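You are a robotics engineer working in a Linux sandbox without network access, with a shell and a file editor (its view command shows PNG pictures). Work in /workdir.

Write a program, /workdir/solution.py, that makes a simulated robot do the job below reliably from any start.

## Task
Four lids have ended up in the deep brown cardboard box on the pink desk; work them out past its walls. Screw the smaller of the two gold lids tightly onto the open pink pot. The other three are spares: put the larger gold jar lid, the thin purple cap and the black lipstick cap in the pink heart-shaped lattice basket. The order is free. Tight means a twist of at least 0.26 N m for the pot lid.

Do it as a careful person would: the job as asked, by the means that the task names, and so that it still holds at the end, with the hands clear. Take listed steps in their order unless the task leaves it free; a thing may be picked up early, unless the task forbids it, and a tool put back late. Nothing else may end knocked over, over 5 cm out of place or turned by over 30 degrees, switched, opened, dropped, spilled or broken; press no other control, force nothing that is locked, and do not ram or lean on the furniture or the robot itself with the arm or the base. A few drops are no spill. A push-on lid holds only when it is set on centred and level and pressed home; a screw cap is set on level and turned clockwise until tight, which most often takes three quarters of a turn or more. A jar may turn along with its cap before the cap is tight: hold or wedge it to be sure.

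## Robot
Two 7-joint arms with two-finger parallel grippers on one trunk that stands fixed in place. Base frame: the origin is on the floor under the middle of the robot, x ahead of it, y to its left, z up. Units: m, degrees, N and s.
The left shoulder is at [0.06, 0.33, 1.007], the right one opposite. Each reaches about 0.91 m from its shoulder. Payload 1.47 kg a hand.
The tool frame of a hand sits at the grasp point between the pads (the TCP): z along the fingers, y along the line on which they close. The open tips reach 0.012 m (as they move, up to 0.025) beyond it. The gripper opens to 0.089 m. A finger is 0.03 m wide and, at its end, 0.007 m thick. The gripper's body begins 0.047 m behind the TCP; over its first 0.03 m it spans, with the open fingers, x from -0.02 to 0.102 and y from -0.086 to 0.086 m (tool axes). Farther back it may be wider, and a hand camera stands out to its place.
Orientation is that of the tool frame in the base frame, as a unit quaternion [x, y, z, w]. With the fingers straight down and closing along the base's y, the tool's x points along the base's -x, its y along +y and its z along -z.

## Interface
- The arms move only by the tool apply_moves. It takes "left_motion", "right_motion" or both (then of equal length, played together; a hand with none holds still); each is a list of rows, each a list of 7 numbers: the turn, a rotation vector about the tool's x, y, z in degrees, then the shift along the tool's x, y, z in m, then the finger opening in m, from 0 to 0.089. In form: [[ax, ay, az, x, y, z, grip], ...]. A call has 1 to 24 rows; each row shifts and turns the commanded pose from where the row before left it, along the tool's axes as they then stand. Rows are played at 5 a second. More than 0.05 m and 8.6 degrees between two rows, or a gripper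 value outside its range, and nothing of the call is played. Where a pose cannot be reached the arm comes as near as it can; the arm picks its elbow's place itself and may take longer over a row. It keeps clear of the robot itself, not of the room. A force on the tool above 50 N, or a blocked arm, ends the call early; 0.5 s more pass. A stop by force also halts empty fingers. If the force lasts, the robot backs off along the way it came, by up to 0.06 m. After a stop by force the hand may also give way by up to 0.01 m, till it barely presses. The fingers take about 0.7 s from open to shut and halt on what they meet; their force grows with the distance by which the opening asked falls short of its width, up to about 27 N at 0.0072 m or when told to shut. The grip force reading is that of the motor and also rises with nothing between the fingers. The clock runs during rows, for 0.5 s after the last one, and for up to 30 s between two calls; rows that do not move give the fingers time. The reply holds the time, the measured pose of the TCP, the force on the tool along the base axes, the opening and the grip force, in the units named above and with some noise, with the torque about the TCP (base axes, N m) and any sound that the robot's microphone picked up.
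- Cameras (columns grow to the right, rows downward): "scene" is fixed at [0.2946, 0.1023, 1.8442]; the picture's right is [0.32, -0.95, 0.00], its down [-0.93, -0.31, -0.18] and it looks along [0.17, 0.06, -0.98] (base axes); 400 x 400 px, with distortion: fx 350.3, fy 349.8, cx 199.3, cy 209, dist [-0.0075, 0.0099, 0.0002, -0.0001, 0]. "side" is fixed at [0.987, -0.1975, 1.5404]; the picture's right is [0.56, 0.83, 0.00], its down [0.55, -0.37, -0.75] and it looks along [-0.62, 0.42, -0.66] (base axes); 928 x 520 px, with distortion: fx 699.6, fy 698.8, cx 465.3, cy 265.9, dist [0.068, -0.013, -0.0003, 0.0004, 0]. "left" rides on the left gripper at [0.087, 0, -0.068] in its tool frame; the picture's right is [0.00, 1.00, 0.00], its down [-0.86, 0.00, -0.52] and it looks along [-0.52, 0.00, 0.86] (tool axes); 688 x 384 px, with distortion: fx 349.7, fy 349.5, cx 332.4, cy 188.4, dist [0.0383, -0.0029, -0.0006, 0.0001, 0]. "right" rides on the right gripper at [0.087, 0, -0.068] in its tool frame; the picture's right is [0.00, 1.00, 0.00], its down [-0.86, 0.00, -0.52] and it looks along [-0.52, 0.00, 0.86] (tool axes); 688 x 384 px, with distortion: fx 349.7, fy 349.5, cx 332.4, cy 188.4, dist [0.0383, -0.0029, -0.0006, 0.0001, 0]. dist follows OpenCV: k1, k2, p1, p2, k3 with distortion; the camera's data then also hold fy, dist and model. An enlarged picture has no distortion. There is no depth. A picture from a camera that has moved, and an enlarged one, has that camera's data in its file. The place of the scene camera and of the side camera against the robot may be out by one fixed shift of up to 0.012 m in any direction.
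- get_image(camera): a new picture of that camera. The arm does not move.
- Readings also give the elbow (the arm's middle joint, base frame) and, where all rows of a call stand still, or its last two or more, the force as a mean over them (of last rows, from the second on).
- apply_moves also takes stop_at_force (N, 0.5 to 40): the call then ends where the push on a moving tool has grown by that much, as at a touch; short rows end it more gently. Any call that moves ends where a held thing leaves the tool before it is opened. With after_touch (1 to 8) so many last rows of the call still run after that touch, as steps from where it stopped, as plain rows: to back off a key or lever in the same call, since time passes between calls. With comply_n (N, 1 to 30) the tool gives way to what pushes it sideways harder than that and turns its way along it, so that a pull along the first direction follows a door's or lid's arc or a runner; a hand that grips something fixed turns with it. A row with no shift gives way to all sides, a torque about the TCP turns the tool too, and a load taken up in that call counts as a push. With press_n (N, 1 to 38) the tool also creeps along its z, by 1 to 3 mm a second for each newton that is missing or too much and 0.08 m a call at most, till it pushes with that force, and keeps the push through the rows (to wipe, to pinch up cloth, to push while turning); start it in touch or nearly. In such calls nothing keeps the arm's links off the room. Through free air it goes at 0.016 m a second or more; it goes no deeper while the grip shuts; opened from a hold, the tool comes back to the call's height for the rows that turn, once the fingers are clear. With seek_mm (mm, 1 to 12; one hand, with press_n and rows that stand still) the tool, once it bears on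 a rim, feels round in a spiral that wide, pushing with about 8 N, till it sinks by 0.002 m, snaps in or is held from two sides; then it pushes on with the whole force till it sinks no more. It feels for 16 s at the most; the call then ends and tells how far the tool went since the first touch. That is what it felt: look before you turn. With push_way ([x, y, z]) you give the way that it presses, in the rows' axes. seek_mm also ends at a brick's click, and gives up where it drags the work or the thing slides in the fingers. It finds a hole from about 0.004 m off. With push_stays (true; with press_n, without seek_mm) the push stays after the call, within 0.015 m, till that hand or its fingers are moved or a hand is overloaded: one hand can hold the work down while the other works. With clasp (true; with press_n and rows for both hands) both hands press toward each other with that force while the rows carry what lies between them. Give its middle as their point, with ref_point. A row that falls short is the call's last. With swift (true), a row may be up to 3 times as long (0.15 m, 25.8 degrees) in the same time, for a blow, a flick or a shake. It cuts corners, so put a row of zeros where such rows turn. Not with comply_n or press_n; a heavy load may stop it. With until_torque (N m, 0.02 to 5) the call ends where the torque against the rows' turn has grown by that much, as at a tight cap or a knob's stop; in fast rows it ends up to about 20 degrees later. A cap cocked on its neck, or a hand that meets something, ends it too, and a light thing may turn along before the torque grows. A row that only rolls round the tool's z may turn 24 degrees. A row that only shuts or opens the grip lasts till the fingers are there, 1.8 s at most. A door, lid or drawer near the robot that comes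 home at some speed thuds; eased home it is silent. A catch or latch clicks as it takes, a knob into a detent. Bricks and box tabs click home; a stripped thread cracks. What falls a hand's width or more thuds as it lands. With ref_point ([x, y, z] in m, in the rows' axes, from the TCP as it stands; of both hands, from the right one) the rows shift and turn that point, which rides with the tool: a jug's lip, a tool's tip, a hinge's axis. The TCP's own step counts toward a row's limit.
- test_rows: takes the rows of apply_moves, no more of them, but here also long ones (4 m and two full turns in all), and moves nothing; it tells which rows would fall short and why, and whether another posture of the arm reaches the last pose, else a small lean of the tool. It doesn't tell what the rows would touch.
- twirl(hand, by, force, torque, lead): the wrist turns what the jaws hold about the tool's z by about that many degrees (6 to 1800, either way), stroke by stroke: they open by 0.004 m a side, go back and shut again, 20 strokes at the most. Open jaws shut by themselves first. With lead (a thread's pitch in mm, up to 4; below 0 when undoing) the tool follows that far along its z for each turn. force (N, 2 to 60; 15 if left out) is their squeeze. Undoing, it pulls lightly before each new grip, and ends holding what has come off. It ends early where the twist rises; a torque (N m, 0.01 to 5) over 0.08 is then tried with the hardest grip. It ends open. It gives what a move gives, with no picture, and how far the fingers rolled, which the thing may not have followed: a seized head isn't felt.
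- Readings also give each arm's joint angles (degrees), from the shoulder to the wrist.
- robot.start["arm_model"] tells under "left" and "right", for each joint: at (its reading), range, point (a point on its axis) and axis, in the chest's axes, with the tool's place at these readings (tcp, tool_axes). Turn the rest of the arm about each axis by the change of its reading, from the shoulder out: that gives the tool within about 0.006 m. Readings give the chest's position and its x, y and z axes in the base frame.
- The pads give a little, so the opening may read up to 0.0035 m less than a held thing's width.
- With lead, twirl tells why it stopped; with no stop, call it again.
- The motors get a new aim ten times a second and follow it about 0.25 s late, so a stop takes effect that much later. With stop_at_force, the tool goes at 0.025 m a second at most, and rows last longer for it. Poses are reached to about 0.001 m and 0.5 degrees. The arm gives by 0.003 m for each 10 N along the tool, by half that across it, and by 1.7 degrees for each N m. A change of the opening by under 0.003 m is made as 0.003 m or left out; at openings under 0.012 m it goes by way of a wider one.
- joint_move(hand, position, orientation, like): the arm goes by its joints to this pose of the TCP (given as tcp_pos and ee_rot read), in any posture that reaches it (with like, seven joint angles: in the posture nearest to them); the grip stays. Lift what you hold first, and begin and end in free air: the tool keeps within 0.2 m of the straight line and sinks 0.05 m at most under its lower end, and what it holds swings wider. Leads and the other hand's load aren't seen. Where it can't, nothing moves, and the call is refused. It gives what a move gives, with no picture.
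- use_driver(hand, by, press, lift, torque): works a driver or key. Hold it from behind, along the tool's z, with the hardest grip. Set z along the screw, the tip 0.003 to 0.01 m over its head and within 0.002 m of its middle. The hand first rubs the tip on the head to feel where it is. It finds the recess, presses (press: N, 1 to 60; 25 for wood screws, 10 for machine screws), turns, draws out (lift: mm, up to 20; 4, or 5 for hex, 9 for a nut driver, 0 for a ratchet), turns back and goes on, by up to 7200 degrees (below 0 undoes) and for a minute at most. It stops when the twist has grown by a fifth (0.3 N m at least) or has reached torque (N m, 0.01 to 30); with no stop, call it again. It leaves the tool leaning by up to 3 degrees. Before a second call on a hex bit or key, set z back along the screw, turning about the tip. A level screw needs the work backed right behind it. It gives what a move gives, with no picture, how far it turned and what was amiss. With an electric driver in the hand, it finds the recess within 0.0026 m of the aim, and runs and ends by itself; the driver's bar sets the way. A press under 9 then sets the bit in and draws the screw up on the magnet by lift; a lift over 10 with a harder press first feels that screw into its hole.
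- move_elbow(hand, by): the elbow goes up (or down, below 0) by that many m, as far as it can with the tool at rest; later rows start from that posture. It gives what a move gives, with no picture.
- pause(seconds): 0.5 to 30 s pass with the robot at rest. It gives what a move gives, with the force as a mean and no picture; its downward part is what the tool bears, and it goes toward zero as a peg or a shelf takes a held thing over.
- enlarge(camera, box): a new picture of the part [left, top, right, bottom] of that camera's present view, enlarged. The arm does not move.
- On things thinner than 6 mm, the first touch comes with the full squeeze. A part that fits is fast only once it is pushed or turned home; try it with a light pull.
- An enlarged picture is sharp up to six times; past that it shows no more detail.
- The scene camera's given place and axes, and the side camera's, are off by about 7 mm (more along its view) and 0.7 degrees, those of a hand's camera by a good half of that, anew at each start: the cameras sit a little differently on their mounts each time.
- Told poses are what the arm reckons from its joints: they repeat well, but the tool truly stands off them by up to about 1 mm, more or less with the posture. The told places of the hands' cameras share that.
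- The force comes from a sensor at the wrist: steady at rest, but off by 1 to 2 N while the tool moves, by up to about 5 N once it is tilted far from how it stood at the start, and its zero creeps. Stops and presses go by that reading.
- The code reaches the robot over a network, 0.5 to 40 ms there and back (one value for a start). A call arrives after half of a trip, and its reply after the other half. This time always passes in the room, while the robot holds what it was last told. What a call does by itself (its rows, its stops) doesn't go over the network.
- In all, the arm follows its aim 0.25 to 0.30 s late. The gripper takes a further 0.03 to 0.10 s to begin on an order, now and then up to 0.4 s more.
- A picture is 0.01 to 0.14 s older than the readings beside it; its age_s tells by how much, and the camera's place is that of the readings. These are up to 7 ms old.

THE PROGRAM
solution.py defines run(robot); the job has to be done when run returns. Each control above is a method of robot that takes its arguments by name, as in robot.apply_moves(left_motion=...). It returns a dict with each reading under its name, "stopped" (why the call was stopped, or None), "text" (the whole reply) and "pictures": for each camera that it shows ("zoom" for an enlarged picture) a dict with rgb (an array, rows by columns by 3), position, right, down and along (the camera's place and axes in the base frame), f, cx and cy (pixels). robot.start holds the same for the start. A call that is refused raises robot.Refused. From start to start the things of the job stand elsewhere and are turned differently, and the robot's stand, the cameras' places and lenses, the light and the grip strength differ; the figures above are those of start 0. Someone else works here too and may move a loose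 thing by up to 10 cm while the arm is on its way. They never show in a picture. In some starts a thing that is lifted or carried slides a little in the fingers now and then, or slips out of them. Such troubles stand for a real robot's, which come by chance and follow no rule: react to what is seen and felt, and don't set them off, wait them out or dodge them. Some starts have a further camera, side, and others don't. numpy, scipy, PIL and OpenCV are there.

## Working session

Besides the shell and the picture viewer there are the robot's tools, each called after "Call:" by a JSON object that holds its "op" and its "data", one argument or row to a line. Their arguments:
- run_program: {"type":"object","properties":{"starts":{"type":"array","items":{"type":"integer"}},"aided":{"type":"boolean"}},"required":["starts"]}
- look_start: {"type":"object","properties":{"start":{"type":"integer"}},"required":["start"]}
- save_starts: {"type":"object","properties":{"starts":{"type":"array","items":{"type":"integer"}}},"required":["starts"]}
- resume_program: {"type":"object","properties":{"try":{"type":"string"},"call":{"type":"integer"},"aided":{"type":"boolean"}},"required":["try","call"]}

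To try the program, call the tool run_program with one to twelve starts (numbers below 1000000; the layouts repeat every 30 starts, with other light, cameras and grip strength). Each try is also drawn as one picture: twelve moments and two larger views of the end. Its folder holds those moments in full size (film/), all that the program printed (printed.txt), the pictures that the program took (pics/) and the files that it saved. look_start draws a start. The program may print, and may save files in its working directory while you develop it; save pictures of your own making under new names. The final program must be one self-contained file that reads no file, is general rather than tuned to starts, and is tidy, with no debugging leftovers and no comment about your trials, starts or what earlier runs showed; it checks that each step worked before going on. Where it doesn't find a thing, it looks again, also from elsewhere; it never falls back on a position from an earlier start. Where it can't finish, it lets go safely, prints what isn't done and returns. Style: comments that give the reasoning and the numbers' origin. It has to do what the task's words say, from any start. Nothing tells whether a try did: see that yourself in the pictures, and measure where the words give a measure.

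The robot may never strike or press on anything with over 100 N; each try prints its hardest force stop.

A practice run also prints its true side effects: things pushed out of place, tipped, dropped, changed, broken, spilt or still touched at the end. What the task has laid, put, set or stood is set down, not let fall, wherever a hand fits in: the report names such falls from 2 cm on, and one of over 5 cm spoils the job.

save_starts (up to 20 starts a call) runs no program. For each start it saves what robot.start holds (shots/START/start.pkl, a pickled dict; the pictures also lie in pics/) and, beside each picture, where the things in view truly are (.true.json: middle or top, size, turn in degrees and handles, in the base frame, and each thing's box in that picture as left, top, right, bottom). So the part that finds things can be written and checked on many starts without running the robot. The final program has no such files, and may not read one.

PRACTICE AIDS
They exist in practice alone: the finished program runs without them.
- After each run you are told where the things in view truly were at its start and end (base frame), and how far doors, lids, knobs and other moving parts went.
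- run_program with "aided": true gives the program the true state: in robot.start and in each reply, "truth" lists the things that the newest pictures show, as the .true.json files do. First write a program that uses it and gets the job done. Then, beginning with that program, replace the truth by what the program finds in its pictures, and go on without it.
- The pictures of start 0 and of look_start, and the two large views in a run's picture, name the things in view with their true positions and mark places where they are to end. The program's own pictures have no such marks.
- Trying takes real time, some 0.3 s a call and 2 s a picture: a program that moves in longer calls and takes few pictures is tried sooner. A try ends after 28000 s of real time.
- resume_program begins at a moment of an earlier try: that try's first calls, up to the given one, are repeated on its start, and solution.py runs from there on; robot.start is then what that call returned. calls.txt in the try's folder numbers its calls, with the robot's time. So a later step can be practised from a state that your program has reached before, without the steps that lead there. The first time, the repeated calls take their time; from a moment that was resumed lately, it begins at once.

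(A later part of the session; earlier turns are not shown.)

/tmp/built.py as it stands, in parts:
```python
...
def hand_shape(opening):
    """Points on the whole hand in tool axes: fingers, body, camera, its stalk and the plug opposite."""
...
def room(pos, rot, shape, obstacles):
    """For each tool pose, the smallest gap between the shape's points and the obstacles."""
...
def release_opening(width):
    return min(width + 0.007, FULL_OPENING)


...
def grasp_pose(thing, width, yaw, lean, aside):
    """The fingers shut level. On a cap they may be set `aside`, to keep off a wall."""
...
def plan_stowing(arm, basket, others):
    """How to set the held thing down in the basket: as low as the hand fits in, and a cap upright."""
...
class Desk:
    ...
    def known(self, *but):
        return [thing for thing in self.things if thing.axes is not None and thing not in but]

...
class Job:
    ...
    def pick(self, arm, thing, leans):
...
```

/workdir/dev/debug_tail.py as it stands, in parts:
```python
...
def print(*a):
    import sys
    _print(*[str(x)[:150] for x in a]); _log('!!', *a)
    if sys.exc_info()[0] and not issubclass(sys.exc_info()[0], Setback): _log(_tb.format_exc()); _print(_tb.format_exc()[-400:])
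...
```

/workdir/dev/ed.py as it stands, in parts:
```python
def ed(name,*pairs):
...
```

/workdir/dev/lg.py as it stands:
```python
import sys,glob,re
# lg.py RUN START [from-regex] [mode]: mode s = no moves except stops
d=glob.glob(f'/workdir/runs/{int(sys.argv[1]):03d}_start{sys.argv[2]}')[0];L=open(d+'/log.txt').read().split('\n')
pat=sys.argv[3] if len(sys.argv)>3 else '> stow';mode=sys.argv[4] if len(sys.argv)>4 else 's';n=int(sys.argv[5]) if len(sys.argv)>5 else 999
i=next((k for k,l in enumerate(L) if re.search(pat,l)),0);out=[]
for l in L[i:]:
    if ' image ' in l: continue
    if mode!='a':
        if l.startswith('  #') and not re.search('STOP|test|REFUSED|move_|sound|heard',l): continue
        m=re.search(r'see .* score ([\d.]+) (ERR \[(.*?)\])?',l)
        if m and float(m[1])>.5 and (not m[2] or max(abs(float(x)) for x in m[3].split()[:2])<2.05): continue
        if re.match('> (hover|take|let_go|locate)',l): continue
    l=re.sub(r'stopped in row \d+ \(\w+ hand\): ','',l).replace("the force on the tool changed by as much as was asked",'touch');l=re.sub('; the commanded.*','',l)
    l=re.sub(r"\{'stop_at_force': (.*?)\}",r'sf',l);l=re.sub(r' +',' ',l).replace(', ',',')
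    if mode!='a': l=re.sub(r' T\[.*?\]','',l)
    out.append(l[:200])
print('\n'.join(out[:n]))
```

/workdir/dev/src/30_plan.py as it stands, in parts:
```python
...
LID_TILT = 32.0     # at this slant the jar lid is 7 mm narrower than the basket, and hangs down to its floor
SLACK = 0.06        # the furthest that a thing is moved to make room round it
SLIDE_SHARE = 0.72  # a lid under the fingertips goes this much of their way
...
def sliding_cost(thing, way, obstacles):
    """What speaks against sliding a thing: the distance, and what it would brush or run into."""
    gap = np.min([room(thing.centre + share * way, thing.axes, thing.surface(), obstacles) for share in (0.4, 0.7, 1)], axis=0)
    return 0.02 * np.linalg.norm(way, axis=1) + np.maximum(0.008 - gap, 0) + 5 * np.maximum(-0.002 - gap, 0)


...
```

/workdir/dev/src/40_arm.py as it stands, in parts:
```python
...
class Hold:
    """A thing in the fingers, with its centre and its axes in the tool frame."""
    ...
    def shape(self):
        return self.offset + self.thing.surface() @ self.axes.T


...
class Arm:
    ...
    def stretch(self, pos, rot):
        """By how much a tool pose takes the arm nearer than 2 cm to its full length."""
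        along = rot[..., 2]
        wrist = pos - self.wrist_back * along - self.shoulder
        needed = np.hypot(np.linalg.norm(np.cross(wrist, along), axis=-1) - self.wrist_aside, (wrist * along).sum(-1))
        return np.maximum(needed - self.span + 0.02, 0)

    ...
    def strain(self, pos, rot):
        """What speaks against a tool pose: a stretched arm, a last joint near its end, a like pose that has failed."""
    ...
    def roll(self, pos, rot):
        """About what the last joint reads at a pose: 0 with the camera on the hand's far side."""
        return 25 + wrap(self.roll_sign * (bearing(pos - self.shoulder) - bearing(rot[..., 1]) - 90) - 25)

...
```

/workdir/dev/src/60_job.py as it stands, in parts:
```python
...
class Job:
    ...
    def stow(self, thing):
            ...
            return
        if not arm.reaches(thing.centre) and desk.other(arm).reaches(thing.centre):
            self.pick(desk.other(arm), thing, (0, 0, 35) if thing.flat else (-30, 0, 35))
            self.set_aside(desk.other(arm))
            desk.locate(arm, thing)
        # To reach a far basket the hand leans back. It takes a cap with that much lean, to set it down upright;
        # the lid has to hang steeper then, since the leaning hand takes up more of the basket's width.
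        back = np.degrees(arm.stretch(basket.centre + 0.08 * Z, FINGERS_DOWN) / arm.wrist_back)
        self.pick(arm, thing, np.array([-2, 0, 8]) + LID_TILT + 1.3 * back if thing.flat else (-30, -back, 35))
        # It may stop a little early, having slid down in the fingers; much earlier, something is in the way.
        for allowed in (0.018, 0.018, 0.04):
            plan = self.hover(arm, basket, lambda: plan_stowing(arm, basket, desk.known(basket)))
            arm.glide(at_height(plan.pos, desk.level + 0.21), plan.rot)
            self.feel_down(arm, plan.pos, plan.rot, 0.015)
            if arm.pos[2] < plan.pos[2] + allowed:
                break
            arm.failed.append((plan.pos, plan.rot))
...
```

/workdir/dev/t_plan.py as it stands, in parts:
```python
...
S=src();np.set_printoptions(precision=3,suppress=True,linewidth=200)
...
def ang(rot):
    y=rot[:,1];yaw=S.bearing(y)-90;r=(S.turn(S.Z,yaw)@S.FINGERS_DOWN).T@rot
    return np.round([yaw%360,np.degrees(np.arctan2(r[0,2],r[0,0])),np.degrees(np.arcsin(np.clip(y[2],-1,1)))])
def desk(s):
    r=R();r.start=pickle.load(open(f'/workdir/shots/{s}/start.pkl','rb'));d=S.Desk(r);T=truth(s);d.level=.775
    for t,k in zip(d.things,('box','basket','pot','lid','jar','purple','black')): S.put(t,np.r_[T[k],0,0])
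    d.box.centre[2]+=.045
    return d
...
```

```bash
cd /workdir; cat dev/debug_tail.py dev/x.py dev/mk.py dev/t_std.py dev/t_plan.py dev/t_see.py
```

```text
# ======== development logging only
import time as _time, traceback as _tb, pickle as _pickle
np.set_printoptions(suppress=True, linewidth=220, precision=4)
_LOG = []; _TRUTH = {}; _STATE = {}
_NAMES = {'pot': 'rose balm pot', 'purple cap': 'marker cap', 'basket': 'lattice basket', 'box': 'open mailing box'}
def _log(*a):
    with open('log.txt', 'a') as f: f.write(' '.join(map(str, a)) + '\n')
def _ang(rot):
    y = rot[:, 1]; yaw = bearing(y) - 90; r = (turn(Z, yaw) @ FINGERS_DOWN).T @ rot
    return np.round([yaw % 360, np.degrees(np.arctan2(r[0, 2], r[0, 0])), np.degrees(np.arcsin(np.clip(y[2], -1, 1)))])
def _true(thing):
    t = _TRUTH.get(_NAMES.get(thing.name, thing.name))
    return None if t is None else (np.array(t.get('centre', t.get('top'))), t.get('tilt'), t.get('yaw'))
class _Proxy:
    def __init__(s, r): s._r = r; s.start = r.start; s.Refused = r.Refused; s.n = 0
    def __getattr__(s, name):
        f = getattr(s._r, name)
        def call(**k):
            s.n += 1
            try: r = f(**k)
            except s.Refused as e: _log(f'  #{s.n} {name} REFUSED {e}'); raise
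            if name == 'get_image':
                _TRUTH.clear(); _TRUTH.update({t['name']: t for t in r.get('truth', [])}); _log(f'  #{s.n} image', k['camera'])
            elif name == 'test_rows':
                for h in ('left', 'right'):
                    if r.get(h + ' hand would fall short'): _log(f'  #{s.n} test {h}', str(r[h + ' hand would fall short'])[:160])
            else:
                h = k.get('hand') or ('left' if 'left_motion' in k else 'right')
                o = {a: (np.round(b, 2) if a == 'push_way' else b) for a, b in k.items() if 'motion' not in a and a != 'hand'}
                snd = [l for l in r['text'].split('\n') if 'sound' in l or 'heard' in l]
                held = ''
                for a in _STATE['job'].desk.arms:
                    t = a.hold and {t['name']: t for t in r.get('truth', [])}.get(_NAMES.get(a.hold.thing.name, a.hold.thing.name))
                    if t and a.name == h:
                        rot = Rotation.from_quat(r[h + '_ee_rot']).as_matrix()
                        held = f"H{np.round(((np.array(t['centre']) - r[h + '_tcp_pos']) @ rot - a.hold.offset) * 1000, 1)}/{t['tilt']}/{np.degrees(np.arccos(min(1, abs((rot @ a.hold.axes)[2, 2])))):.0f}"
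                _log(f"  #{s.n} t{r['time']} {name[:5]} {h[0]} n{len(k.get(h + '_motion', []))} {o or ''} p{r[h + '_tcp_pos']} a{_ang(Rotation.from_quat(r[h + '_ee_rot']).as_matrix())} F{r[h + '_wrist_force']} T{r[h + '_wrist_torque']} w{r[h + '_gripper_width']} g{r[h + '_gripper_force']} J7 {r[h + '_joint angles'][6]} e{np.round(r[h + '_elbow'], 2)}", held, ('STOP ' + r['stopped'][:130]) if r['stopped'] else '', snd or '')
            return r
        return call
def _wrap(owner, name, after):
    f = owner[name] if isinstance(owner, dict) else getattr(owner, name)
    def g(*a, **k):
        if after is None: _log('>', name, *[getattr(x, 'name', '') for x in a]); return f(*a, **k)
        r = f(*a, **k); after(r, *a, **k); return r
    if isinstance(owner, dict): owner[name] = g
    else: setattr(owner, name, g)
def _spot(r, pictures, thing, *a):
    pose, score = r; t = _true(thing)
    _log('   see', thing.name, None if pose is None else np.round(pose, 4), f'score {score:.2f}', '' if t is None or pose is None else f'ERR {np.round((pose[:3] - t[0]) * 1000, 1)} tilt {t[1]} yaw {t[2]}')
for _n in ('spot_cylinder', 'spot_again', 'spot_basket', 'spot_box'): _wrap(globals(), _n, _spot)
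def _plan(name):
    def after(r, *a, **k):
        for p in (r if isinstance(r, tuple) else [r]):
            if isinstance(p, Plan): _log('   ', name, p.pos, _ang(p.rot), f'room {p.room:.4f} w{p.width}', [(q.pos, _ang(q.rot)) for q in p.way] if isinstance(p.way, list) else p.way)
            elif p is not None and np.ndim(p) == 1: _log('   ', name, p)
    return after
for _n in [n for n in list(globals()) if n.startswith('plan_')]: _wrap(globals(), _n, _plan(_n))
_wrap(globals(), 'mounting_error', lambda r, *a: _log('   mount', r))
_wrap(Desk, 'felt', lambda r, s, t, c: _log(f'   level {c:+.4f} -> {s.level:.4f}'))
_wrap(Job, 'twist', lambda r, *a: _log(f'   TWIST {r:.3f}'))
_wrap(Desk, 'survey', lambda r, s: _log(f'   level {s.level:.4f}', s.box.centre))
for _n in [n for n, f in vars(Job).items() if callable(f) and n not in ('__init__', 'go', 'withdraw', 'attempt', 'feel_down')]: _wrap(Job, _n, None)
_wrap(Desk, 'locate', None)
_init = Job.__init__
def _job_init(s, robot): _init(s, robot); _STATE['job'] = s; _STATE['robot'] = robot
Job.__init__ = _job_init
def _dump(r, arm, at_held=False):
    d = _STATE['job'].desk; h = arm.hold
    with open('looks.pkl', 'ab') as f:
        _pickle.dump(dict(n=_STATE['robot'].n, arm=arm.name, pos=arm.pos, rot=arm.rot, width=float(arm.read('gripper_width')), mount=arm.mount, cast=arm.cast,
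                          at_held=at_held, hold=h and (h.thing.name, h.offset, h.axes, h.width), truth=dict(_TRUTH), level=d.level, lid_on_pot=d.lid_on_pot,
                          things={t.name: (t.centre, t.axes) for t in d.things}), f)
_wrap(Arm, 'look', _dump)
_print = print
def print(*a):
    import sys
    _print(*[str(x)[:150] for x in a]); _log('!!', *a)
    if sys.exc_info()[0] and not issubclass(sys.exc_info()[0], Setback): _log(_tb.format_exc()); _print(_tb.format_exc()[-400:])
_run = run
def run(robot):
    p = _Proxy(robot); t0 = _time.process_time()
    try: _run(p)
    except Exception: _log(_tb.format_exc()); _print(_tb.format_exc()[-700:])
    _log('cpu', round(_time.process_time() - t0))
_full = _run
def _run(robot):
    key = min(_MODES, key=lambda k: np.linalg.norm(np.array(k) - robot.start['left_tcp_pos']))
    mode = _MODES[key] if np.linalg.norm(np.array(key) - robot.start['left_tcp_pos']) < .003 else 'full'
    _log('mode', mode)
    global TRIES
    TRIES = 3
    if mode.startswith('drop'):
        TRIES = 6
        rng = np.random.default_rng(int(robot.start['left_tcp_pos'][0] * 1e4) + int(mode[8:] or 0))
        budget = dict(zip(('jar lid', 'lipstick cap', 'purple cap', 'pot lid'), map(int, mode[4:8])))
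        play, go = Arm.play, Job.go
        def dropping(arm, rows, **options):
            if _STATE.get('going') and arm.hold and len(rows) > 6 and budget[arm.hold.thing.name] > 0:
                budget[arm.hold.thing.name] -= 1
                k = int((len(rows) - 3) * (rng.uniform(0, .4) if rng.random() < .7 else rng.uniform(.4, .85)))
                _log('> DROP', arm.hold.thing.name, k, len(rows)); w = min(arm.hold.width + .008, .089)
                rows = rows[:k] + [r[:6] + [w] for r in rows[k:k + 2]] + [[0] * 6 + [w]] * 2 + arm.still(5)
                rows = rows
                for first in range(0, len(rows), 24): arm.readings.update(arm.robot.apply_moves(**{arm.name + '_motion': rows[first:first + 24]}))
                return arm.check_hold()
            return play(arm, rows, **options)
        def going(job, *a, **k):
            _STATE['going'] = True
            try: return go(job, *a, **k)
            finally: _STATE['going'] = False
        Arm.play, Job.go = dropping, going
        Job.run_down = Job.tighten = lambda *a: None
        return _full(robot)
    if mode == 'full': return _full(robot)
    job = Job(robot); desk = job.desk
    desk.survey()
    put(desk.basket, np.r_[desk.box.centre[:2] + [.093, .367], desk.level, 0, 0])
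    if mode == 'off':
        hover = job.hover
        def trial(arm, thing, planner):
            plan = hover(arm, thing, planner)
            if thing is desk.pot:
                thing.centre = thing.centre + [.004, .003, 0]; arm.hold.offset = arm.hold.offset + [0, 0, -.005]
            return plan
        job.hover = trial
    if mode.startswith('tilt'):
        hover2 = job.hover
        def trial2(arm, thing, planner):
            plan = hover2(arm, thing, planner)
            if thing is desk.pot and not _STATE.get('tilted'):
                _STATE['tilted'] = True; plan.rot = plan.rot @ turn(Y, float(mode[4:]))
            return plan
        job.hover = trial2
    job.attempt('pot', job.close_pot)
# mk.py start=mode ... : builds solution.py with dev/x.py and a table of modes per start
import sys,pickle,subprocess
M={}
for a in sys.argv[1:]:
    s,m=a.split('=');M[tuple(round(v,3) for v in pickle.load(open(f'/workdir/shots/{s}/start.pkl','rb'))['left_tcp_pos'])]=m
open('/tmp/modes.py','w').write(f'\n_MODES = {M!r}\n'+open('/workdir/dev/x.py').read())
subprocess.run(['python3','/workdir/dev/build.py','/tmp/modes.py'])
import sys;sys.path.insert(0,'/workdir/dev')
from t_plan import *
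from multiprocessing import Pool
def get(d,arm,t,leans,out):
    for _ in range(3):
        p=S.plan_grasp(arm,t,d.round(t),leans)
        if p.room>.006 or not t.low or S.plan_grasp(arm,t,d.round(t),leans,S.SLACK).room<p.room+.002: break
        q=S.plan_slide(arm,t,S.plan_grasp(arm,t,d.round(t),leans,S.SLACK).way,d.round(t));out.append(f'slide{ang(q.rot)} r{q.room*1e3:.0f} {np.round(q.way[:2]*1e3)}');t.centre=t.centre+.72*q.way
    p=S.plan_grasp(arm,t,d.round(t),leans);out.append(f'{arm.name[0]}{ang(p.rot)} r{p.room*1e3:.0f} s{arm.stretch(p.pos,p.rot)*1e3:.0f}')
    arm.hold=S.Hold(t,(t.centre-p.pos)@p.rot,p.rot.T@t.axes,p.width,(p.pos,p.rot));t.axes=None
def one(s):
    d=desk(s);L,Rr=d.arms;dd=[r for r in RUNS if r.endswith('start%d'%s)][0]
    d.top=S.DeskTop(calibrated(S,dd,'right')+calibrated(S,dd,'left'),d.box);lines=[]
    back=np.degrees(L.stretch(d.basket.centre+.08*S.Z,S.FINGERS_DOWN)/L.wrist_back)
    for t in (d.jar_lid,*d.caps):
        out=[f'{s} {t.name[:4]} b{back:.0f}']
        if not L.reaches(t.centre):
            get(d,Rr,t,(0,0,35) if t.flat else (-30,0,35),out);q=S.plan_setting_down(Rr,d.bare_place(),d.known());out.append(f'down {q.pos[:2]}')
            t.centre=q.pos+q.rot@Rr.hold.offset;d.settle(t,q.rot@Rr.hold.axes)
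        get(d,L,t,np.array([-2,0,8])+32+1.3*back if t.flat else (-30,-back,35),out)
        q=S.plan_stowing(L,d.basket,d.known(d.basket));low=(q.pos+L.hold.shape()@q.rot.T)[:,2].min()-.779
        out.append(f'stow{ang(q.rot)} r{q.room*1e3:.1f} s{L.stretch(q.pos,q.rot)*1e3:.0f} J{L.roll(q.pos,q.rot):.0f} low{low*1e3:.0f} tilt{np.degrees(np.arccos((q.rot@L.hold.axes)[2,2])):.0f}')
        t.centre=q.pos+q.rot@L.hold.offset;d.settle(t,q.rot@L.hold.axes);lines.append(' '.join(out))
    out=[f'{s} potl'];get(d,Rr,d.pot_lid,(0,0,0),out);lines.append(' '.join(out))
    return '\n'.join(lines)
if __name__=='__main__':
    with Pool(2) as P: print('\n'.join(P.map(one,[0,3,5,6,1,2,14,10])))
import sys,time;sys.path.insert(0,'/workdir/dev')
from data import *
S=src();np.set_printoptions(precision=3,suppress=True,linewidth=200)
class R: pass
def ang(rot):
    y=rot[:,1];yaw=S.bearing(y)-90;r=(S.turn(S.Z,yaw)@S.FINGERS_DOWN).T@rot
    return np.round([yaw%360,np.degrees(np.arctan2(r[0,2],r[0,0])),np.degrees(np.arcsin(np.clip(y[2],-1,1)))])
def desk(s):
    r=R();r.start=pickle.load(open(f'/workdir/shots/{s}/start.pkl','rb'));d=S.Desk(r);T=truth(s);d.level=.775
    for t,k in zip(d.things,('box','basket','pot','lid','jar','purple','black')): S.put(t,np.r_[T[k],0,0])
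    d.box.centre[2]+=.045
    return d
if __name__=='__main__':
  for s in range(30):
    d=desk(s);L,Rr=d.arms;pot=d.pot
    if not L.reaches(pot.centre+.12*S.Z): L,Rr=Rr,L
    t=time.time();p=S.plan_tightening(L,Rr,pot,S.at_height(pot.centre,pot.top+S.GRIP_HEIGHT),[d.box,d.basket])
    print(s,L.name[0],pot.centre[:2],ang(p.rot)[0],f'{p.room:.4f}',ang(p.way[0].rot),round(p.way[1].pos[0]-pot.centre[0],3),round(S.apart(p.way[1].pos-Rr.wrist_back*p.way[1].rot[:,2],Rr.shoulder),3),ang(p.way[1].rot)[0],round(time.time()-t,1))
import sys,time;sys.path.insert(0,'/workdir/dev')
from t_plan import *
from multiprocessing import Pool
def ring(p,t,pose):
    h=S.heading(np.arange(0,360,15));ax=S.pose_axes(pose)[:,2]*[1,1,0]
    pts=pose[:3]+h*(t.radius+.008)+np.sign(h@ax)[:,None]*ax*(t.length/2-t.radius/2)
    u=p.sample('desk',p.pixels(pts));return (u<.08).sum()/max(np.isfinite(u).sum(),1)
def one(dd):
    s=int(dd.split('start')[-1]);L=looks(S,dd);d=desk(s%30);later={m['arm']:m for m in L};out=[];E=[]
    first=[m for m in L if not np.any(m['mount'])];rest=[m for m in L if np.any(m['mount']) and m['file']]
    views=[picture(S,dict(m,mount=later[m['arm']]['mount'],cast=later[m['arm']]['cast'])) for m in first]
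    d.box.centre,d.box.axes=rest[0]['things']['box'];d.level=rest[0]['level']
    for t in d.things[1:]: t.centre=t.axes=None
    t0=time.process_time();d.top=S.DeskTop(views,d.box);T=truth(s);line=f'{dd[-11:]} survey'
    for t,k in zip((d.jar_lid,d.pot_lid,*d.caps,d.pot),('jar','lid','purple','black','pot')):
        pose,score=S.best_of([d.spot(p,t,d.box.centre,.4 if t is d.pot else .12) for p in views]);S.put(t,pose)
        line+=f' {k} {score:.2f} {np.linalg.norm(pose[:3]-T[k])*1e3:.0f}'
    out.append(line+f' cpu {time.process_time()-t0:.0f}')
    for m in rest:
        p=picture(S,m);d.level=m['level'];d.lid_on_pot=m['lid_on_pot']
        for t in d.things: t.centre,t.axes=m['things'][t.name]
        mid=p.on_level([p.middle],d.level)[0]
        for t in (d.jar_lid,d.pot_lid,*d.caps):
            if m['hold'] and m['hold'][0]==t.name: continue
            keep=t.axes;t.axes=None;pose,score=d.spot(p,t,mid,.3);t.axes=keep;c=true(m,t.name)
            if score>.5 and (c is None or np.linalg.norm(pose[:3]-c)>.005): out.append(f"   #{m['n']} {t.name} {score:.2f} {pose} true {c} err {99 if c is None else np.linalg.norm(pose[:3]-c)*1e3:.0f} slope {np.degrees(np.arctan2(S.apart(p.place,pose),p.place[2]-pose[2])):.0f}")
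            elif score>.5 and not t.flat: E.append((t.name,S.apart(pose,c)*1e3,score))
    for n in('lipstick cap','purple cap'): out.append(f"{n} err {np.percentile([e[1] for e in E if e[0]==n],[50,90,100])} score {np.percentile([e[2] for e in E if e[0]==n],[0,10,50])}")
    return '\n'.join(out)
if __name__=='__main__':
    D=[d for a in sys.argv[1:] for d in sorted(glob.glob('/workdir/runs/'+a))]
    with Pool(2) as P: print('\n'.join(P.map(one,D,1)))
```

```bash
cd /workdir; export OMP_NUM_THREADS=1; time python3 dev/t_std.py; cat dev/ed.py dev/data.py
```

```text
0 jar  b0 slide[182.   0.   0.] r12 [ 16. -21.] l[201.  31.   0.] r10 s0 stow[3. 0. 9.] r2.9 s0 J176 low12 tilt32
0 purp b0 l[196.   0.   0.] r12 s0 stow[354.  -0.  -1.] r3.8 s0 J173 low0 tilt1
0 lips b0 l[166.  -0.   0.] r12 s0 stow[ 2. -6. -2.] r4.1 s0 J180 low0 tilt6
0 potl slide[183.   0.   0.] r12 [-39.  19.] r[235.   0.   0.] r12 s0
3 jar  b0 slide[182.   0.   0.] r12 [ 16. -21.] l[201.  31.   0.] r10 s0 stow[360.   1.  14.] r3.1 s0 J173 low15 tilt33
3 purp b0 l[203.   0.   0.] r12 s0 stow[ 1. -0.  0.] r4.3 s0 J180 low0 tilt0
3 lips b0 l[187.  -0.   0.] r12 s0 stow[346.  -0.   1.] r3.2 s0 J158 low17 tilt1
3 potl slide[270.   0.   0.] r12 [-12.  47.] r[325.   0.   0.] r12 s0
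5 jar  b0 slide[179.   0.   0.] r12 [ 14. -21.] l[202.  30.   0.] r10 s0 stow[ 1.  1. 11.] r2.5 s0 J183 low14 tilt31
5 purp b0 l[183.   0.   0.] r12 s0 stow[345.  -0.  -0.] r3.1 s0 J172 low0 tilt0
5 lips b0 l[157.   0.   0.] r12 s0 stow[347.  -0.   0.] r3.2 s0 J168 low17 tilt0
5 potl slide[270.   0.   0.] r12 [-42.  42.] r[235.   0.   0.] r12 s0
6 jar  b0 slide[180.   0.   0.] r12 [ 16. -21.] l[201.  31.   0.] r10 s0 stow[357.   2.  14.] r3.1 s0 J180 low21 tilt32
6 purp b0 l[193.   0.   0.] r12 s0 stow[346.   0.   0.] r4.1 s0 J173 low0 tilt0
6 lips b0 l[171.  -0.   0.] r12 s0 stow[347.  -0.  -0.] r3.4 s0 J168 low17 tilt0
6 potl slide[270.   0.   0.] r12 [-30.  46.] r[313.   0.   0.] r12 s0
1 jar  b0 slide[181.   0.   0.] r12 [ 16. -21.] l[201.  31.   0.] r10 s0 stow[360.   0.  10.] r3.1 s0 J178 low12 tilt33
1 purp b0 l[203.   0.   0.] r12 s0 stow[350.  -1.  -2.] r4.8 s0 J173 low0 tilt2
1 lips b0 l[167.  -0.   0.] r12 s0 stow[350.  -0.  -0.] r3.2 s0 J169 low17 tilt0
1 potl slide[180.   0.   0.] r12 [-40.  27.] r[302.   0.   0.] r12 s0
2 jar  b0 slide[178.   0.   0.] r12 [ 16. -20.] l[201.  32.   0.] r9 s0 stow[ 0.  0. 13.] r3.1 s0 J178 low14 tilt34
2 purp b0 l[163.  -0.   0.] r12 s0 stow[345.  -0.  -0.] r4.5 s0 J168 low0 tilt0
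2 lips b0 l[187.  -0.   0.] r12 s0 stow[345.   0.   0.] r3.7 s0 J163 low18 tilt0
2 potl slide[270.   0.   0.] r12 [-44.  42.] r[232.   0.   0.] r12 s0
14 jar  b0 slide[178.   0.   0.] r12 [ 17. -21.] l[200.  32.   0.] r10 s0 stow[ 1.  0. 13.] r3.2 s0 J175 low12 tilt34
14 purp b0 l[188.  -0.   0.] r12 s0 stow[350.  -0.  -0.] r4.8 s0 J168 low0 tilt0
14 lips b0 l[202.   0.   0.] r12 s0 stow[ 0. -4.  1.] r3.2 s0 J179 low0 tilt4
14 potl slide[270.   0.   0.] r12 [-44.  42.] r[232.   0.   0.] r12 s0
10 jar  b16 slide[277.   0.   0.] r12 [ -4. -27.] r[211.  12.   0.] r11 s0 down [ 0.573 -0.025] slide[151.   0.   0.] r12 [ 28. -18.] l[99. 51.  0.] r5 s0 stow[351. -19.  -8.] r3.0 s0 J181 low40 tilt70
10 purp b16 r[170.   0.   0.] r12 s0 down [ 0.565 -0.03 ] l[ 99. -16.   0.] r12 s0 stow[346. -19.  -2.] r3.8 s0 J179 low9 tilt3
10 lips b16 r[164.  -0.   0.] r12 s0 down [ 0.565 -0.03 ] l[246. -16.   0.] r12 s0 stow[352. -18.  -3.] r3.0 s0 J180 low17 tilt3
10 potl slide[270.   0.   0.] r12 [-44.  42.] r[232.   0.   0.] r12 s0
def ed(name,*pairs):
    import glob
    p=glob.glob(f'/workdir/dev/src/{name}*')[0] if name[0].isdigit() else name;s=open(p).read()
    for a,b in zip(pairs[::2],pairs[1::2]):
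        if isinstance(a,tuple):
            i=s.index(a[0]);j=s.index(a[1],i) if a[1] else len(s);s=s[:i]+b+s[j:]
        else:
            assert s.count(a)==1,(s.count(a),a);s=s.replace(a,b)
    open(p,'w').write(s)
import glob,json,cv2,numpy as np,pickle,os,sys,types
def src(*names):
    m=types.ModuleType('s');sys.modules['s']=m
    txt='\n'.join(open(f).read() for f in sorted(glob.glob('/workdir/dev/src/*.py')) if not names or any(n in f for n in names))
    open('/tmp/built.py','w').write(txt)
    exec(compile(txt,'/tmp/built.py','exec'),m.__dict__);return m
def pic(f):
    c=json.load(open(f[:-4]+'.json'));c['rgb']=cv2.imread(f)[:,:,::-1].copy();return c
RUNS=sorted(glob.glob('/workdir/runs/01[45]_start*'),key=lambda d:int(d.split('start')[-1]))
def views(d,cam): return [pic(f) for f in sorted(glob.glob(f'{d}/pics/*_{cam}.png')) if not os.path.basename(f).startswith('000')]
def truth(s):
    T={}
    for f in glob.glob(f'/workdir/shots/{s%30}/pics/*.true.json'):
        for t in json.load(open(f))['things']: T[t['name']]=np.array(t.get('centre',t.get('top')))
    box=T['marker cap']-[-.045,.06,0];box[2]=.775
    o=lambda x,y,z:box+[x,y,z]
    return dict(box=box,basket=o(.093,.367,0),jar=o(.025,.05,.011),lid=o(.03,-.06,.011),black=o(-.035,0,.025),purple=o(-.045,.06,.0335),pot=T['rose balm pot'])
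def plane(p,o,u,v,n,m,res):
    a,b=np.meshgrid((np.arange(n)-n/2)*res,(np.arange(m)-m/2)*res)
    uv=p.pixels(np.array(o)+a[...,None]*np.array(u)+b[...,None]*np.array(v)).astype(np.float32)
    im=cv2.remap(p.rgb[:,:,::-1].copy(),uv[...,0],uv[...,1],cv2.INTER_CUBIC)
    k=int(round(.01/res))
    for i in range(n//2%k,n,k):
        for j in range(m//2%k,m,k): im[j-1:j+1,i-1:i+1]=(0,255,0)
    cv2.drawMarker(im,(n//2,m//2),(255,0,0),0,15)
    return im
def calibrated(S,d,cam):
    E=pickle.load(open('/workdir/dev/E.pkl','rb'));out=[]
    for v in views(d,cam):
        p=S.Picture(v);place,axes=p.told;rot=axes@S.CAMERA_AXES.T;pos=place-rot@S.CAMERA_PLACE
        p.correct(E[d,cam])
        for side in(1,-1): p.hide(pos+(S.finger_shape(.089)*[1,side,1])@rot.T)
        out.append(p)
    return out
def looks(S,d):
    """(meta, Picture) for each look of a run folder"""
    from pm import files
    F=files(d);out=[]
    with open(d+'/looks.pkl','rb') as f:
        while True:
            try: m=pickle.load(f)
            except EOFError: break
            out.append(m);m['file']=F.get(m['n']);m['dir']=d
    return out
def picture(S,m,hide_held=None):
    p=S.Picture(pic(m['file']),m['cast']).correct(m['mount']);f=S.finger_shape(round(m['width'],3))
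    for sh in(f,f*[1,-1,1]): p.hide(m['pos']+sh@m['rot'].T)
    if m['hold'] and (not m['at_held'] if hide_held is None else hide_held):
        p.hide(m['pos']+S.Hold(things(S)[m['hold'][0]],*m['hold'][1:3],0).shape()@m['rot'].T)
    return p
def things(S):
    return {t.name:t for t in [S.Cylinder("pot","white",.06,.044,.047),S.Cylinder("pot lid","gold",.061,.014),S.Cylinder("jar lid","gold",.082,.014),S.Cylinder("lipstick cap","black",.022,.042),S.Cylinder("purple cap","purple",.016,.059),S.Box(),S.Basket()]}
NAMES={'pot':'rose balm pot','purple cap':'marker cap','basket':'lattice basket','box':'open mailing box'}
def true(m,name):
    t=m['truth'].get(NAMES.get(name,name));return None if t is None else np.array(t.get('centre',t.get('top')))
real	1m13.838s
user	2m1.845s
sys	0m9.415s
```

```bash
cd /workdir; export OMP_NUM_THREADS=1; grep -n "SLACK\|(-1[0-9], 1[0-9]))" /tmp/src_022/30_plan.py | head; python3 - <<'E'
import sys;sys.path.insert(0,'dev')
from ed import ed
ed('30','return 0.02 * np.linalg.norm(way, axis=1)','return 0.05 * np.linalg.norm(way, axis=1)')
ed('60','self.pick(arm, thing, np.array([-2, 0, 8]) + LID_TILT + 1.3 * back if thing.flat else (-30, -back, 35))',
 'steep = np.minimum(LID_TILT + 1.75 * back + np.array([-2, 0, 8]), MAX_LEAN)\n        self.pick(arm, thing, steep if thing.flat else (-30, -back, 35))')
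ed('30','SLACK = 0.06 ','MAX_LEAN = 60.0     # any further, and the plug on the hand\'s side meets the desk\nSLACK = 0.06 ')
ed('/workdir/dev/t_std.py','np.array([-2,0,8])+32+1.3*back','np.minimum(np.array([-2,0,8])+32+1.75*back,60)')
E
time python3 dev/t_std.py | grep -v "purp\|lips"
```

```text
9:SLACK = 0.05        # the furthest that a thing is slid in one go
135:    way = plan_grasp(arm, thing, obstacles, leans, SLACK).way / SLIDE_SHARE
204:    pos, rot = pose(*best_choice(merit, (-0.03, 0.03), (-0.06, 0.06), (-0.03, 0.04), (-15, 15), (-20, 15), (-12, 12)))
0 jar  b0 slide[180.   0.   0.] r12 [ 16. -19.] l[201.  31.   0.] r9 s0 stow[ 0. -0. 13.] r3.2 s0 J173 low15 tilt34
0 potl slide[270.   0.   0.] r12 [-13.  41.] r[324.   0.   0.] r12 s0
3 jar  b0 slide[179.   0.   0.] r12 [ 15. -22.] l[201.  30.   0.] r10 s0 stow[ 3.  0. 13.] r2.5 s0 J176 low12 tilt32
3 potl slide[180.   0.   0.] r12 [-43.  22.] r[232.   0.   0.] r12 s0
5 jar  b0 slide[184.   0.   0.] r12 [ 16. -21.] l[201.  31.   0.] r10 s0 stow[358.   2.  14.] r2.6 s0 J181 low14 tilt32
5 potl slide[181.   0.   0.] r12 [-38.  15.] r[235.   0.   0.] r12 s0
6 jar  b0 slide[180.   0.   0.] r12 [ 14. -21.] l[201.  30.   0.] r10 s0 stow[ 1. -0. 14.] r3.0 s0 J184 low16 tilt33
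6 potl slide[181.   0.   0.] r12 [-45.  37.] r[232.   0.   0.] r12 s0
1 jar  b0 slide[178.   0.   0.] r12 [ 14. -21.] l[201.  30.   0.] r10 s0 stow[359.  -0.  11.] r2.9 s0 J178 low11 tilt32
1 potl slide[270.   0.   0.] r12 [-20.  46.] r[319.   0.   0.] r12 s0
2 jar  b0 slide[180.   0.   0.] r12 [ 16. -19.] l[201.  31.   0.] r9 s0 stow[ 0.  0. 13.] r3.1 s0 J178 low14 tilt33
2 potl slide[270.   0.   0.] r12 [-17.  43.] r[322.   0.   0.] r12 s0
14 jar  b0 slide[181.   0.   0.] r12 [ 13. -21.] l[201.  30.   0.] r10 s0 stow[ 1.  2. 12.] r2.6 s0 J175 low15 tilt30
14 potl slide[180.   0.   0.] r12 [-45.  37.] r[232.   0.   0.] r12 s0
10 jar  b16 slide[255.   0.   0.] r12 [ -2. -23.] r[211.  16.   0.] r11 s0 down [ 0.572 -0.026] l[86. 60.  0.] r-0 s0 stow[351. -19.  -1.] r2.9 s0 J181 low33 tilt79
10 potl slide[183.   0.   0.] r12 [-40.  16.] r[235.   0.   0.] r12 s0
real	1m6.344s
user	1m54.429s
sys	0m8.787s
```

```bash
cd /workdir; export OMP_NUM_THREADS=1; cat > /tmp/t10.py <<'E'
import sys;sys.path.insert(0,'/workdir/dev')
from t_plan import *
from multiprocessing import Pool
def one(lean):
    d=desk(10);L,Rr=d.arms;t=d.jar_lid
    t.centre=np.array([.572,-.026,.782])
    pos,rot=S.grasp_pose(t,t.width,np.array(90.),np.array(float(lean)),np.array(0.))
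    L.hold=S.Hold(t,(t.centre-pos)@rot,rot.T@t.axes,t.width,(pos,rot));t.axes=None
    out=[]
    for seed in range(3):
        old=np.random.default_rng
        S.np.random.default_rng=lambda s,o=old,k=seed:o(k)
        q=S.plan_stowing(L,d.basket,d.known(d.basket));low=(q.pos+L.hold.shape()@q.rot.T)[:,2].min()-.779
        S.np.random.default_rng=old
        out.append(f'{lean} stow{ang(q.rot)} {q.pos-d.basket.centre} r{q.room*1e3:.1f} s{L.stretch(q.pos,q.rot)*1e3:.0f} J{L.roll(q.pos,q.rot):.0f} low{low*1e3:.0f} tilt{np.degrees(np.arccos((q.rot@L.hold.axes)[2,2])):.0f} strain {L.strain(q.pos,q.rot):.4f}')
    return '\n'.join(out)
with Pool(2) as P: print('\n'.join(P.map(one,[20,32,40,45,50,55,60,70])))
E
python3 /tmp/t10.py; python3 dev/lg.py 021 10 'plan_stowing' s 14 | grep -v ' see ' | cut -c1-230
```

```text
20 stow[351. -18. -13.] [0.015 0.02  0.043] r-2.0 s2 J180 low0 tilt40 strain 0.0015
20 stow[ 16. -13.   8.] [-0.04   0.01   0.042] r-3.3 s0 J-154 low0 tilt34 strain 0.0009
20 stow[  0. -20.   9.] [-0.01   0.011  0.054] r-1.5 s0 J190 low11 tilt41 strain 0.0036
32 stow[350. -20.  -5.] [0.015 0.019 0.058] r-1.8 s0 J179 low10 tilt52 strain 0.0014
32 stow[356. -12. -13.] [-0.008  0.014  0.088] r1.5 s2 J186 low40 tilt46 strain 0.0029
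32 stow[360. -12. -10.] [-0.008  0.014  0.088] r1.6 s2 J189 low40 tilt44 strain 0.0036
40 stow[360. -13.  -6.] [-0.006  0.015  0.091] r3.0 s0 J189 low40 tilt54 strain 0.0035
40 stow[357. -11.  -7.] [-0.014  0.017  0.091] r3.0 s2 J187 low40 tilt51 strain 0.0030
40 stow[355. -14.  -6.] [-0.005  0.017  0.091] r2.9 s0 J185 low40 tilt55 strain 0.0024
45 stow[351. -16.  -7.] [-0.006  0.018  0.093] r3.2 s0 J181 low40 tilt61 strain 0.0015
45 stow[355. -13.  -7.] [-0.008  0.018  0.093] r3.5 s1 J184 low40 tilt58 strain 0.0023
45 stow[356. -15.  -8.] [-0.007  0.017  0.093] r3.5 s0 J186 low40 tilt60 strain 0.0027
50 stow[353. -16.  -3.] [0.    0.017 0.09 ] r3.0 s0 J182 low36 tilt66 strain 0.0018
50 stow[350. -17.  -1.] [-0.     0.018  0.094] r3.0 s0 J180 low40 tilt67 strain 0.0014
50 stow[353. -16.  -6.] [0.    0.017 0.093] r3.1 s0 J183 low38 tilt66 strain 0.0020
55 stow[351. -18.  -8.] [-0.006  0.019  0.094] r3.0 s0 J180 low40 tilt73 strain 0.0014
55 stow[350. -16.  -3.] [-0.004  0.018  0.095] r3.2 s0 J180 low40 tilt71 strain 0.0014
55 stow[353. -18.   1.] [0.004 0.016 0.09 ] r2.9 s0 J182 low35 tilt73 strain 0.0019
60 stow[351. -18.  -5.] [0.003 0.018 0.093] r2.9 s0 J180 low38 tilt78 strain 0.0014
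60 stow[350. -16.  -2.] [-0.001  0.018  0.094] r3.1 s0 J180 low38 tilt76 strain 0.0014
60 stow[355. -17.   3.] [0.007 0.016 0.083] r3.2 s1 J185 low28 tilt77 strain 0.0024
70 stow[351. -17.  -3.] [0.006 0.017 0.089] r2.9 s0 J180 low34 tilt87 strain 0.0014
70 stow[351. -19.   1.] [0.01  0.017 0.087] r2.9 s0 J181 low32 tilt89 strain 0.0015
70 stow[354. -18.  11.] [0.012 0.015 0.079] r2.9 s4 J184 low24 tilt88 strain 0.0027
 plan_stowing [0.8269 0.2039 0.817 ] [357. -18. -11.] room -0.0022 None
!! put the jar lid in the basket: the hand has no room at the basket
> make_safe 
> put_back left
 #106 t178.3 apply l n14 sf p[0.5673,-0.0375,0.7967] a[173. 16. -0.] F[-0.1,0.2,0.2] w0.0815 g27.8 J7 34.6 e[0.2 0.18 1.22] H[-0.1 0.4 -0. ]/0/0 STOP touch
> stow jar lid
> pick left jar lid 
 plan_grasp [ 0.5679 -0.0386 0.797 ] [174. 16. 0.] room 0.0120 None
 plan_grasp [ 0.5679 -0.0386 0.797 ] [174. 16. 0.] room 0.0120 None
 #117 t197.2 apply l n11 sf p[0.569,-0.0389,0.7913] a[174. 16. -0.] F[0.0,0.5,0.5] w0.0888 g0.1 J7 35.5 e[0.21 0.17 1.21] STOP touch
 level -0.0001 -> 0.7753
 plan_stowing [0.7994 0.1996 0.8166] [ 1. -16. 11.] room -0.0018 None
```

```bash
cd /workdir; ls runs | tail -22; ls runs/022_start10; grep -rl -i "fell\|let fall" runs/*/*.txt | head; grep -i -h "fell\|let fall" runs/*/*.txt | head
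```

```text
018_start22
018_start3
018_start5
018_start9
019_start1
019_start22
019_start5
019_start9
020_start19
020_start22
020_start5
020_start9
021_start0
021_start1
021_start10
021_start20
021_start25
021_start9
022_start10
022_start13
022_start3
022_start7
calls.txt
film
film.png
log.txt
looks.pkl
pics
printed.txt
solution.py
```

```bash
cd /workdir; export OMP_NUM_THREADS=1; cat > /tmp/t10.py <<'E'
import sys;sys.path.insert(0,'/workdir/dev')
from t_plan import *
from multiprocessing import Pool
def one(a):
    s,lean=a
    d=desk(s);L,Rr=d.arms;t=d.jar_lid
    t.centre=np.array([.572,-.026,.782])
    pos,rot=S.grasp_pose(t,t.width,np.array(90.),np.array(float(lean)),np.array(0.))
    L.hold=S.Hold(t,(t.centre-pos)@rot,rot.T@t.axes,t.width,(pos,rot));t.axes=None
    out=[]
    for seed in range(2):
        old=np.random.default_rng
        S.np.random.default_rng=lambda s,o=old,k=seed:o(k)
        q=S.plan_stowing(L,d.basket,d.known(d.basket))
        S.np.random.default_rng=old
        sh=np.vstack([S.hand_shape(S.release_opening(t.width)),L.hold.shape()])
        low=(q.pos+L.hold.shape()@q.rot.T)[:,2].min()-.779
        dz=np.arange(0,low+1e-6,.001)
        g=S.room(q.pos-dz[:,None]*S.Z,q.rot,sh,[d.basket]);k=np.argmax(np.r_[g,-1]<0);k=min(k,len(dz)-1)
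        c=(q.pos+q.rot@L.hold.offset)[2]-.786-dz[k]
        out.append(f'{s} {lean} stow{ang(q.rot)} r{q.room*1e3:.1f} low{low*1e3:.0f} tilt{np.degrees(np.arccos((q.rot@L.hold.axes)[2,2])):.0f} contact at low {(low-dz[k])*1e3:.0f} centre falls {c*1e3:.0f}')
    return '\n'.join(out)
with Pool(2) as P: print('\n'.join(P.map(one,[(10,l) for l in [26,32,36,40,45,50,55,60]]+[(s,l) for s in (0,5) for l in (24,28,32,38)])))
E
python3 /tmp/t10.py
```

```text
10 26 stow[349. -20. -10.] r-2.1 low13 tilt47 contact at low 13 centre falls 40
10 26 stow[  0. -10.  -8.] r1.1 low40 tilt37 contact at low 37 centre falls 60
10 32 stow[350. -20.  -5.] r-1.8 low10 tilt52 contact at low 10 centre falls 39
10 32 stow[356. -12. -13.] r1.5 low40 tilt46 contact at low 36 centre falls 63
10 36 stow[357. -12.  -7.] r1.5 low40 tilt48 contact at low 38 centre falls 66
10 36 stow[  1. -13.  -5.] r2.3 low40 tilt49 contact at low 37 centre falls 65
10 40 stow[360. -13.  -6.] r3.0 low40 tilt54 contact at low 33 centre falls 63
10 40 stow[357. -11.  -7.] r3.0 low40 tilt51 contact at low 36 centre falls 65
10 45 stow[351. -16.  -7.] r3.2 low40 tilt61 contact at low 36 centre falls 68
10 45 stow[355. -13.  -7.] r3.5 low40 tilt58 contact at low 36 centre falls 67
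10 50 stow[353. -16.  -3.] r3.0 low36 tilt66 contact at low 31 centre falls 64
10 50 stow[350. -17.  -1.] r3.0 low40 tilt67 contact at low 35 centre falls 68
10 55 stow[351. -18.  -8.] r3.0 low40 tilt73 contact at low 36 centre falls 70
10 55 stow[350. -16.  -3.] r3.2 low40 tilt71 contact at low 35 centre falls 69
10 60 stow[351. -18.  -5.] r2.9 low38 tilt78 contact at low 32 centre falls 66
10 60 stow[350. -16.  -2.] r3.1 low38 tilt76 contact at low 33 centre falls 68
0 24 stow[ 0. -1.  3.] r1.8 low15 tilt25 contact at low 10 centre falls 26
0 24 stow[ 1. -1. 13.] r1.7 low16 tilt28 contact at low 11 centre falls 29
0 28 stow[ 0. -1.  8.] r2.1 low12 tilt30 contact at low 8 centre falls 27
0 28 stow[ 1. -1.  9.] r1.9 low12 tilt30 contact at low 8 centre falls 27
0 32 stow[ 0.  0. 14.] r3.1 low23 tilt35 contact at low 8 centre falls 30
0 32 stow[ 1. -1. 11.] r3.4 low24 tilt35 contact at low 6 centre falls 28
0 38 stow[359.  -1.  13.] r3.0 low11 tilt41 contact at low 2 centre falls 27
0 38 stow[ 1. -2. 14.] r3.1 low14 tilt42 contact at low 3 centre falls 29
5 24 stow[357.   3.  12.] r1.2 low17 tilt24 contact at low 15 centre falls 31
5 24 stow[ 6. -1. 13.] r1.7 low19 tilt28 contact at low 12 centre falls 30
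5 28 stow[357.   1.  13.] r2.3 low24 tilt30 contact at low 10 centre falls 30
5 28 stow[358.   0.  13.] r2.5 low27 tilt31 contact at low 10 centre falls 30
5 32 stow[357.   3.   3.] r2.5 low12 tilt29 contact at low 9 centre falls 28
5 32 stow[353.   4.   2.] r2.7 low38 tilt29 contact at low 33 centre falls 51
5 38 stow[358.   1.  13.] r3.1 low10 tilt39 contact at low 5 centre falls 29
5 38 stow[356.   6.  13.] r3.7 low22 tilt35 contact at low 10 centre falls 32
```

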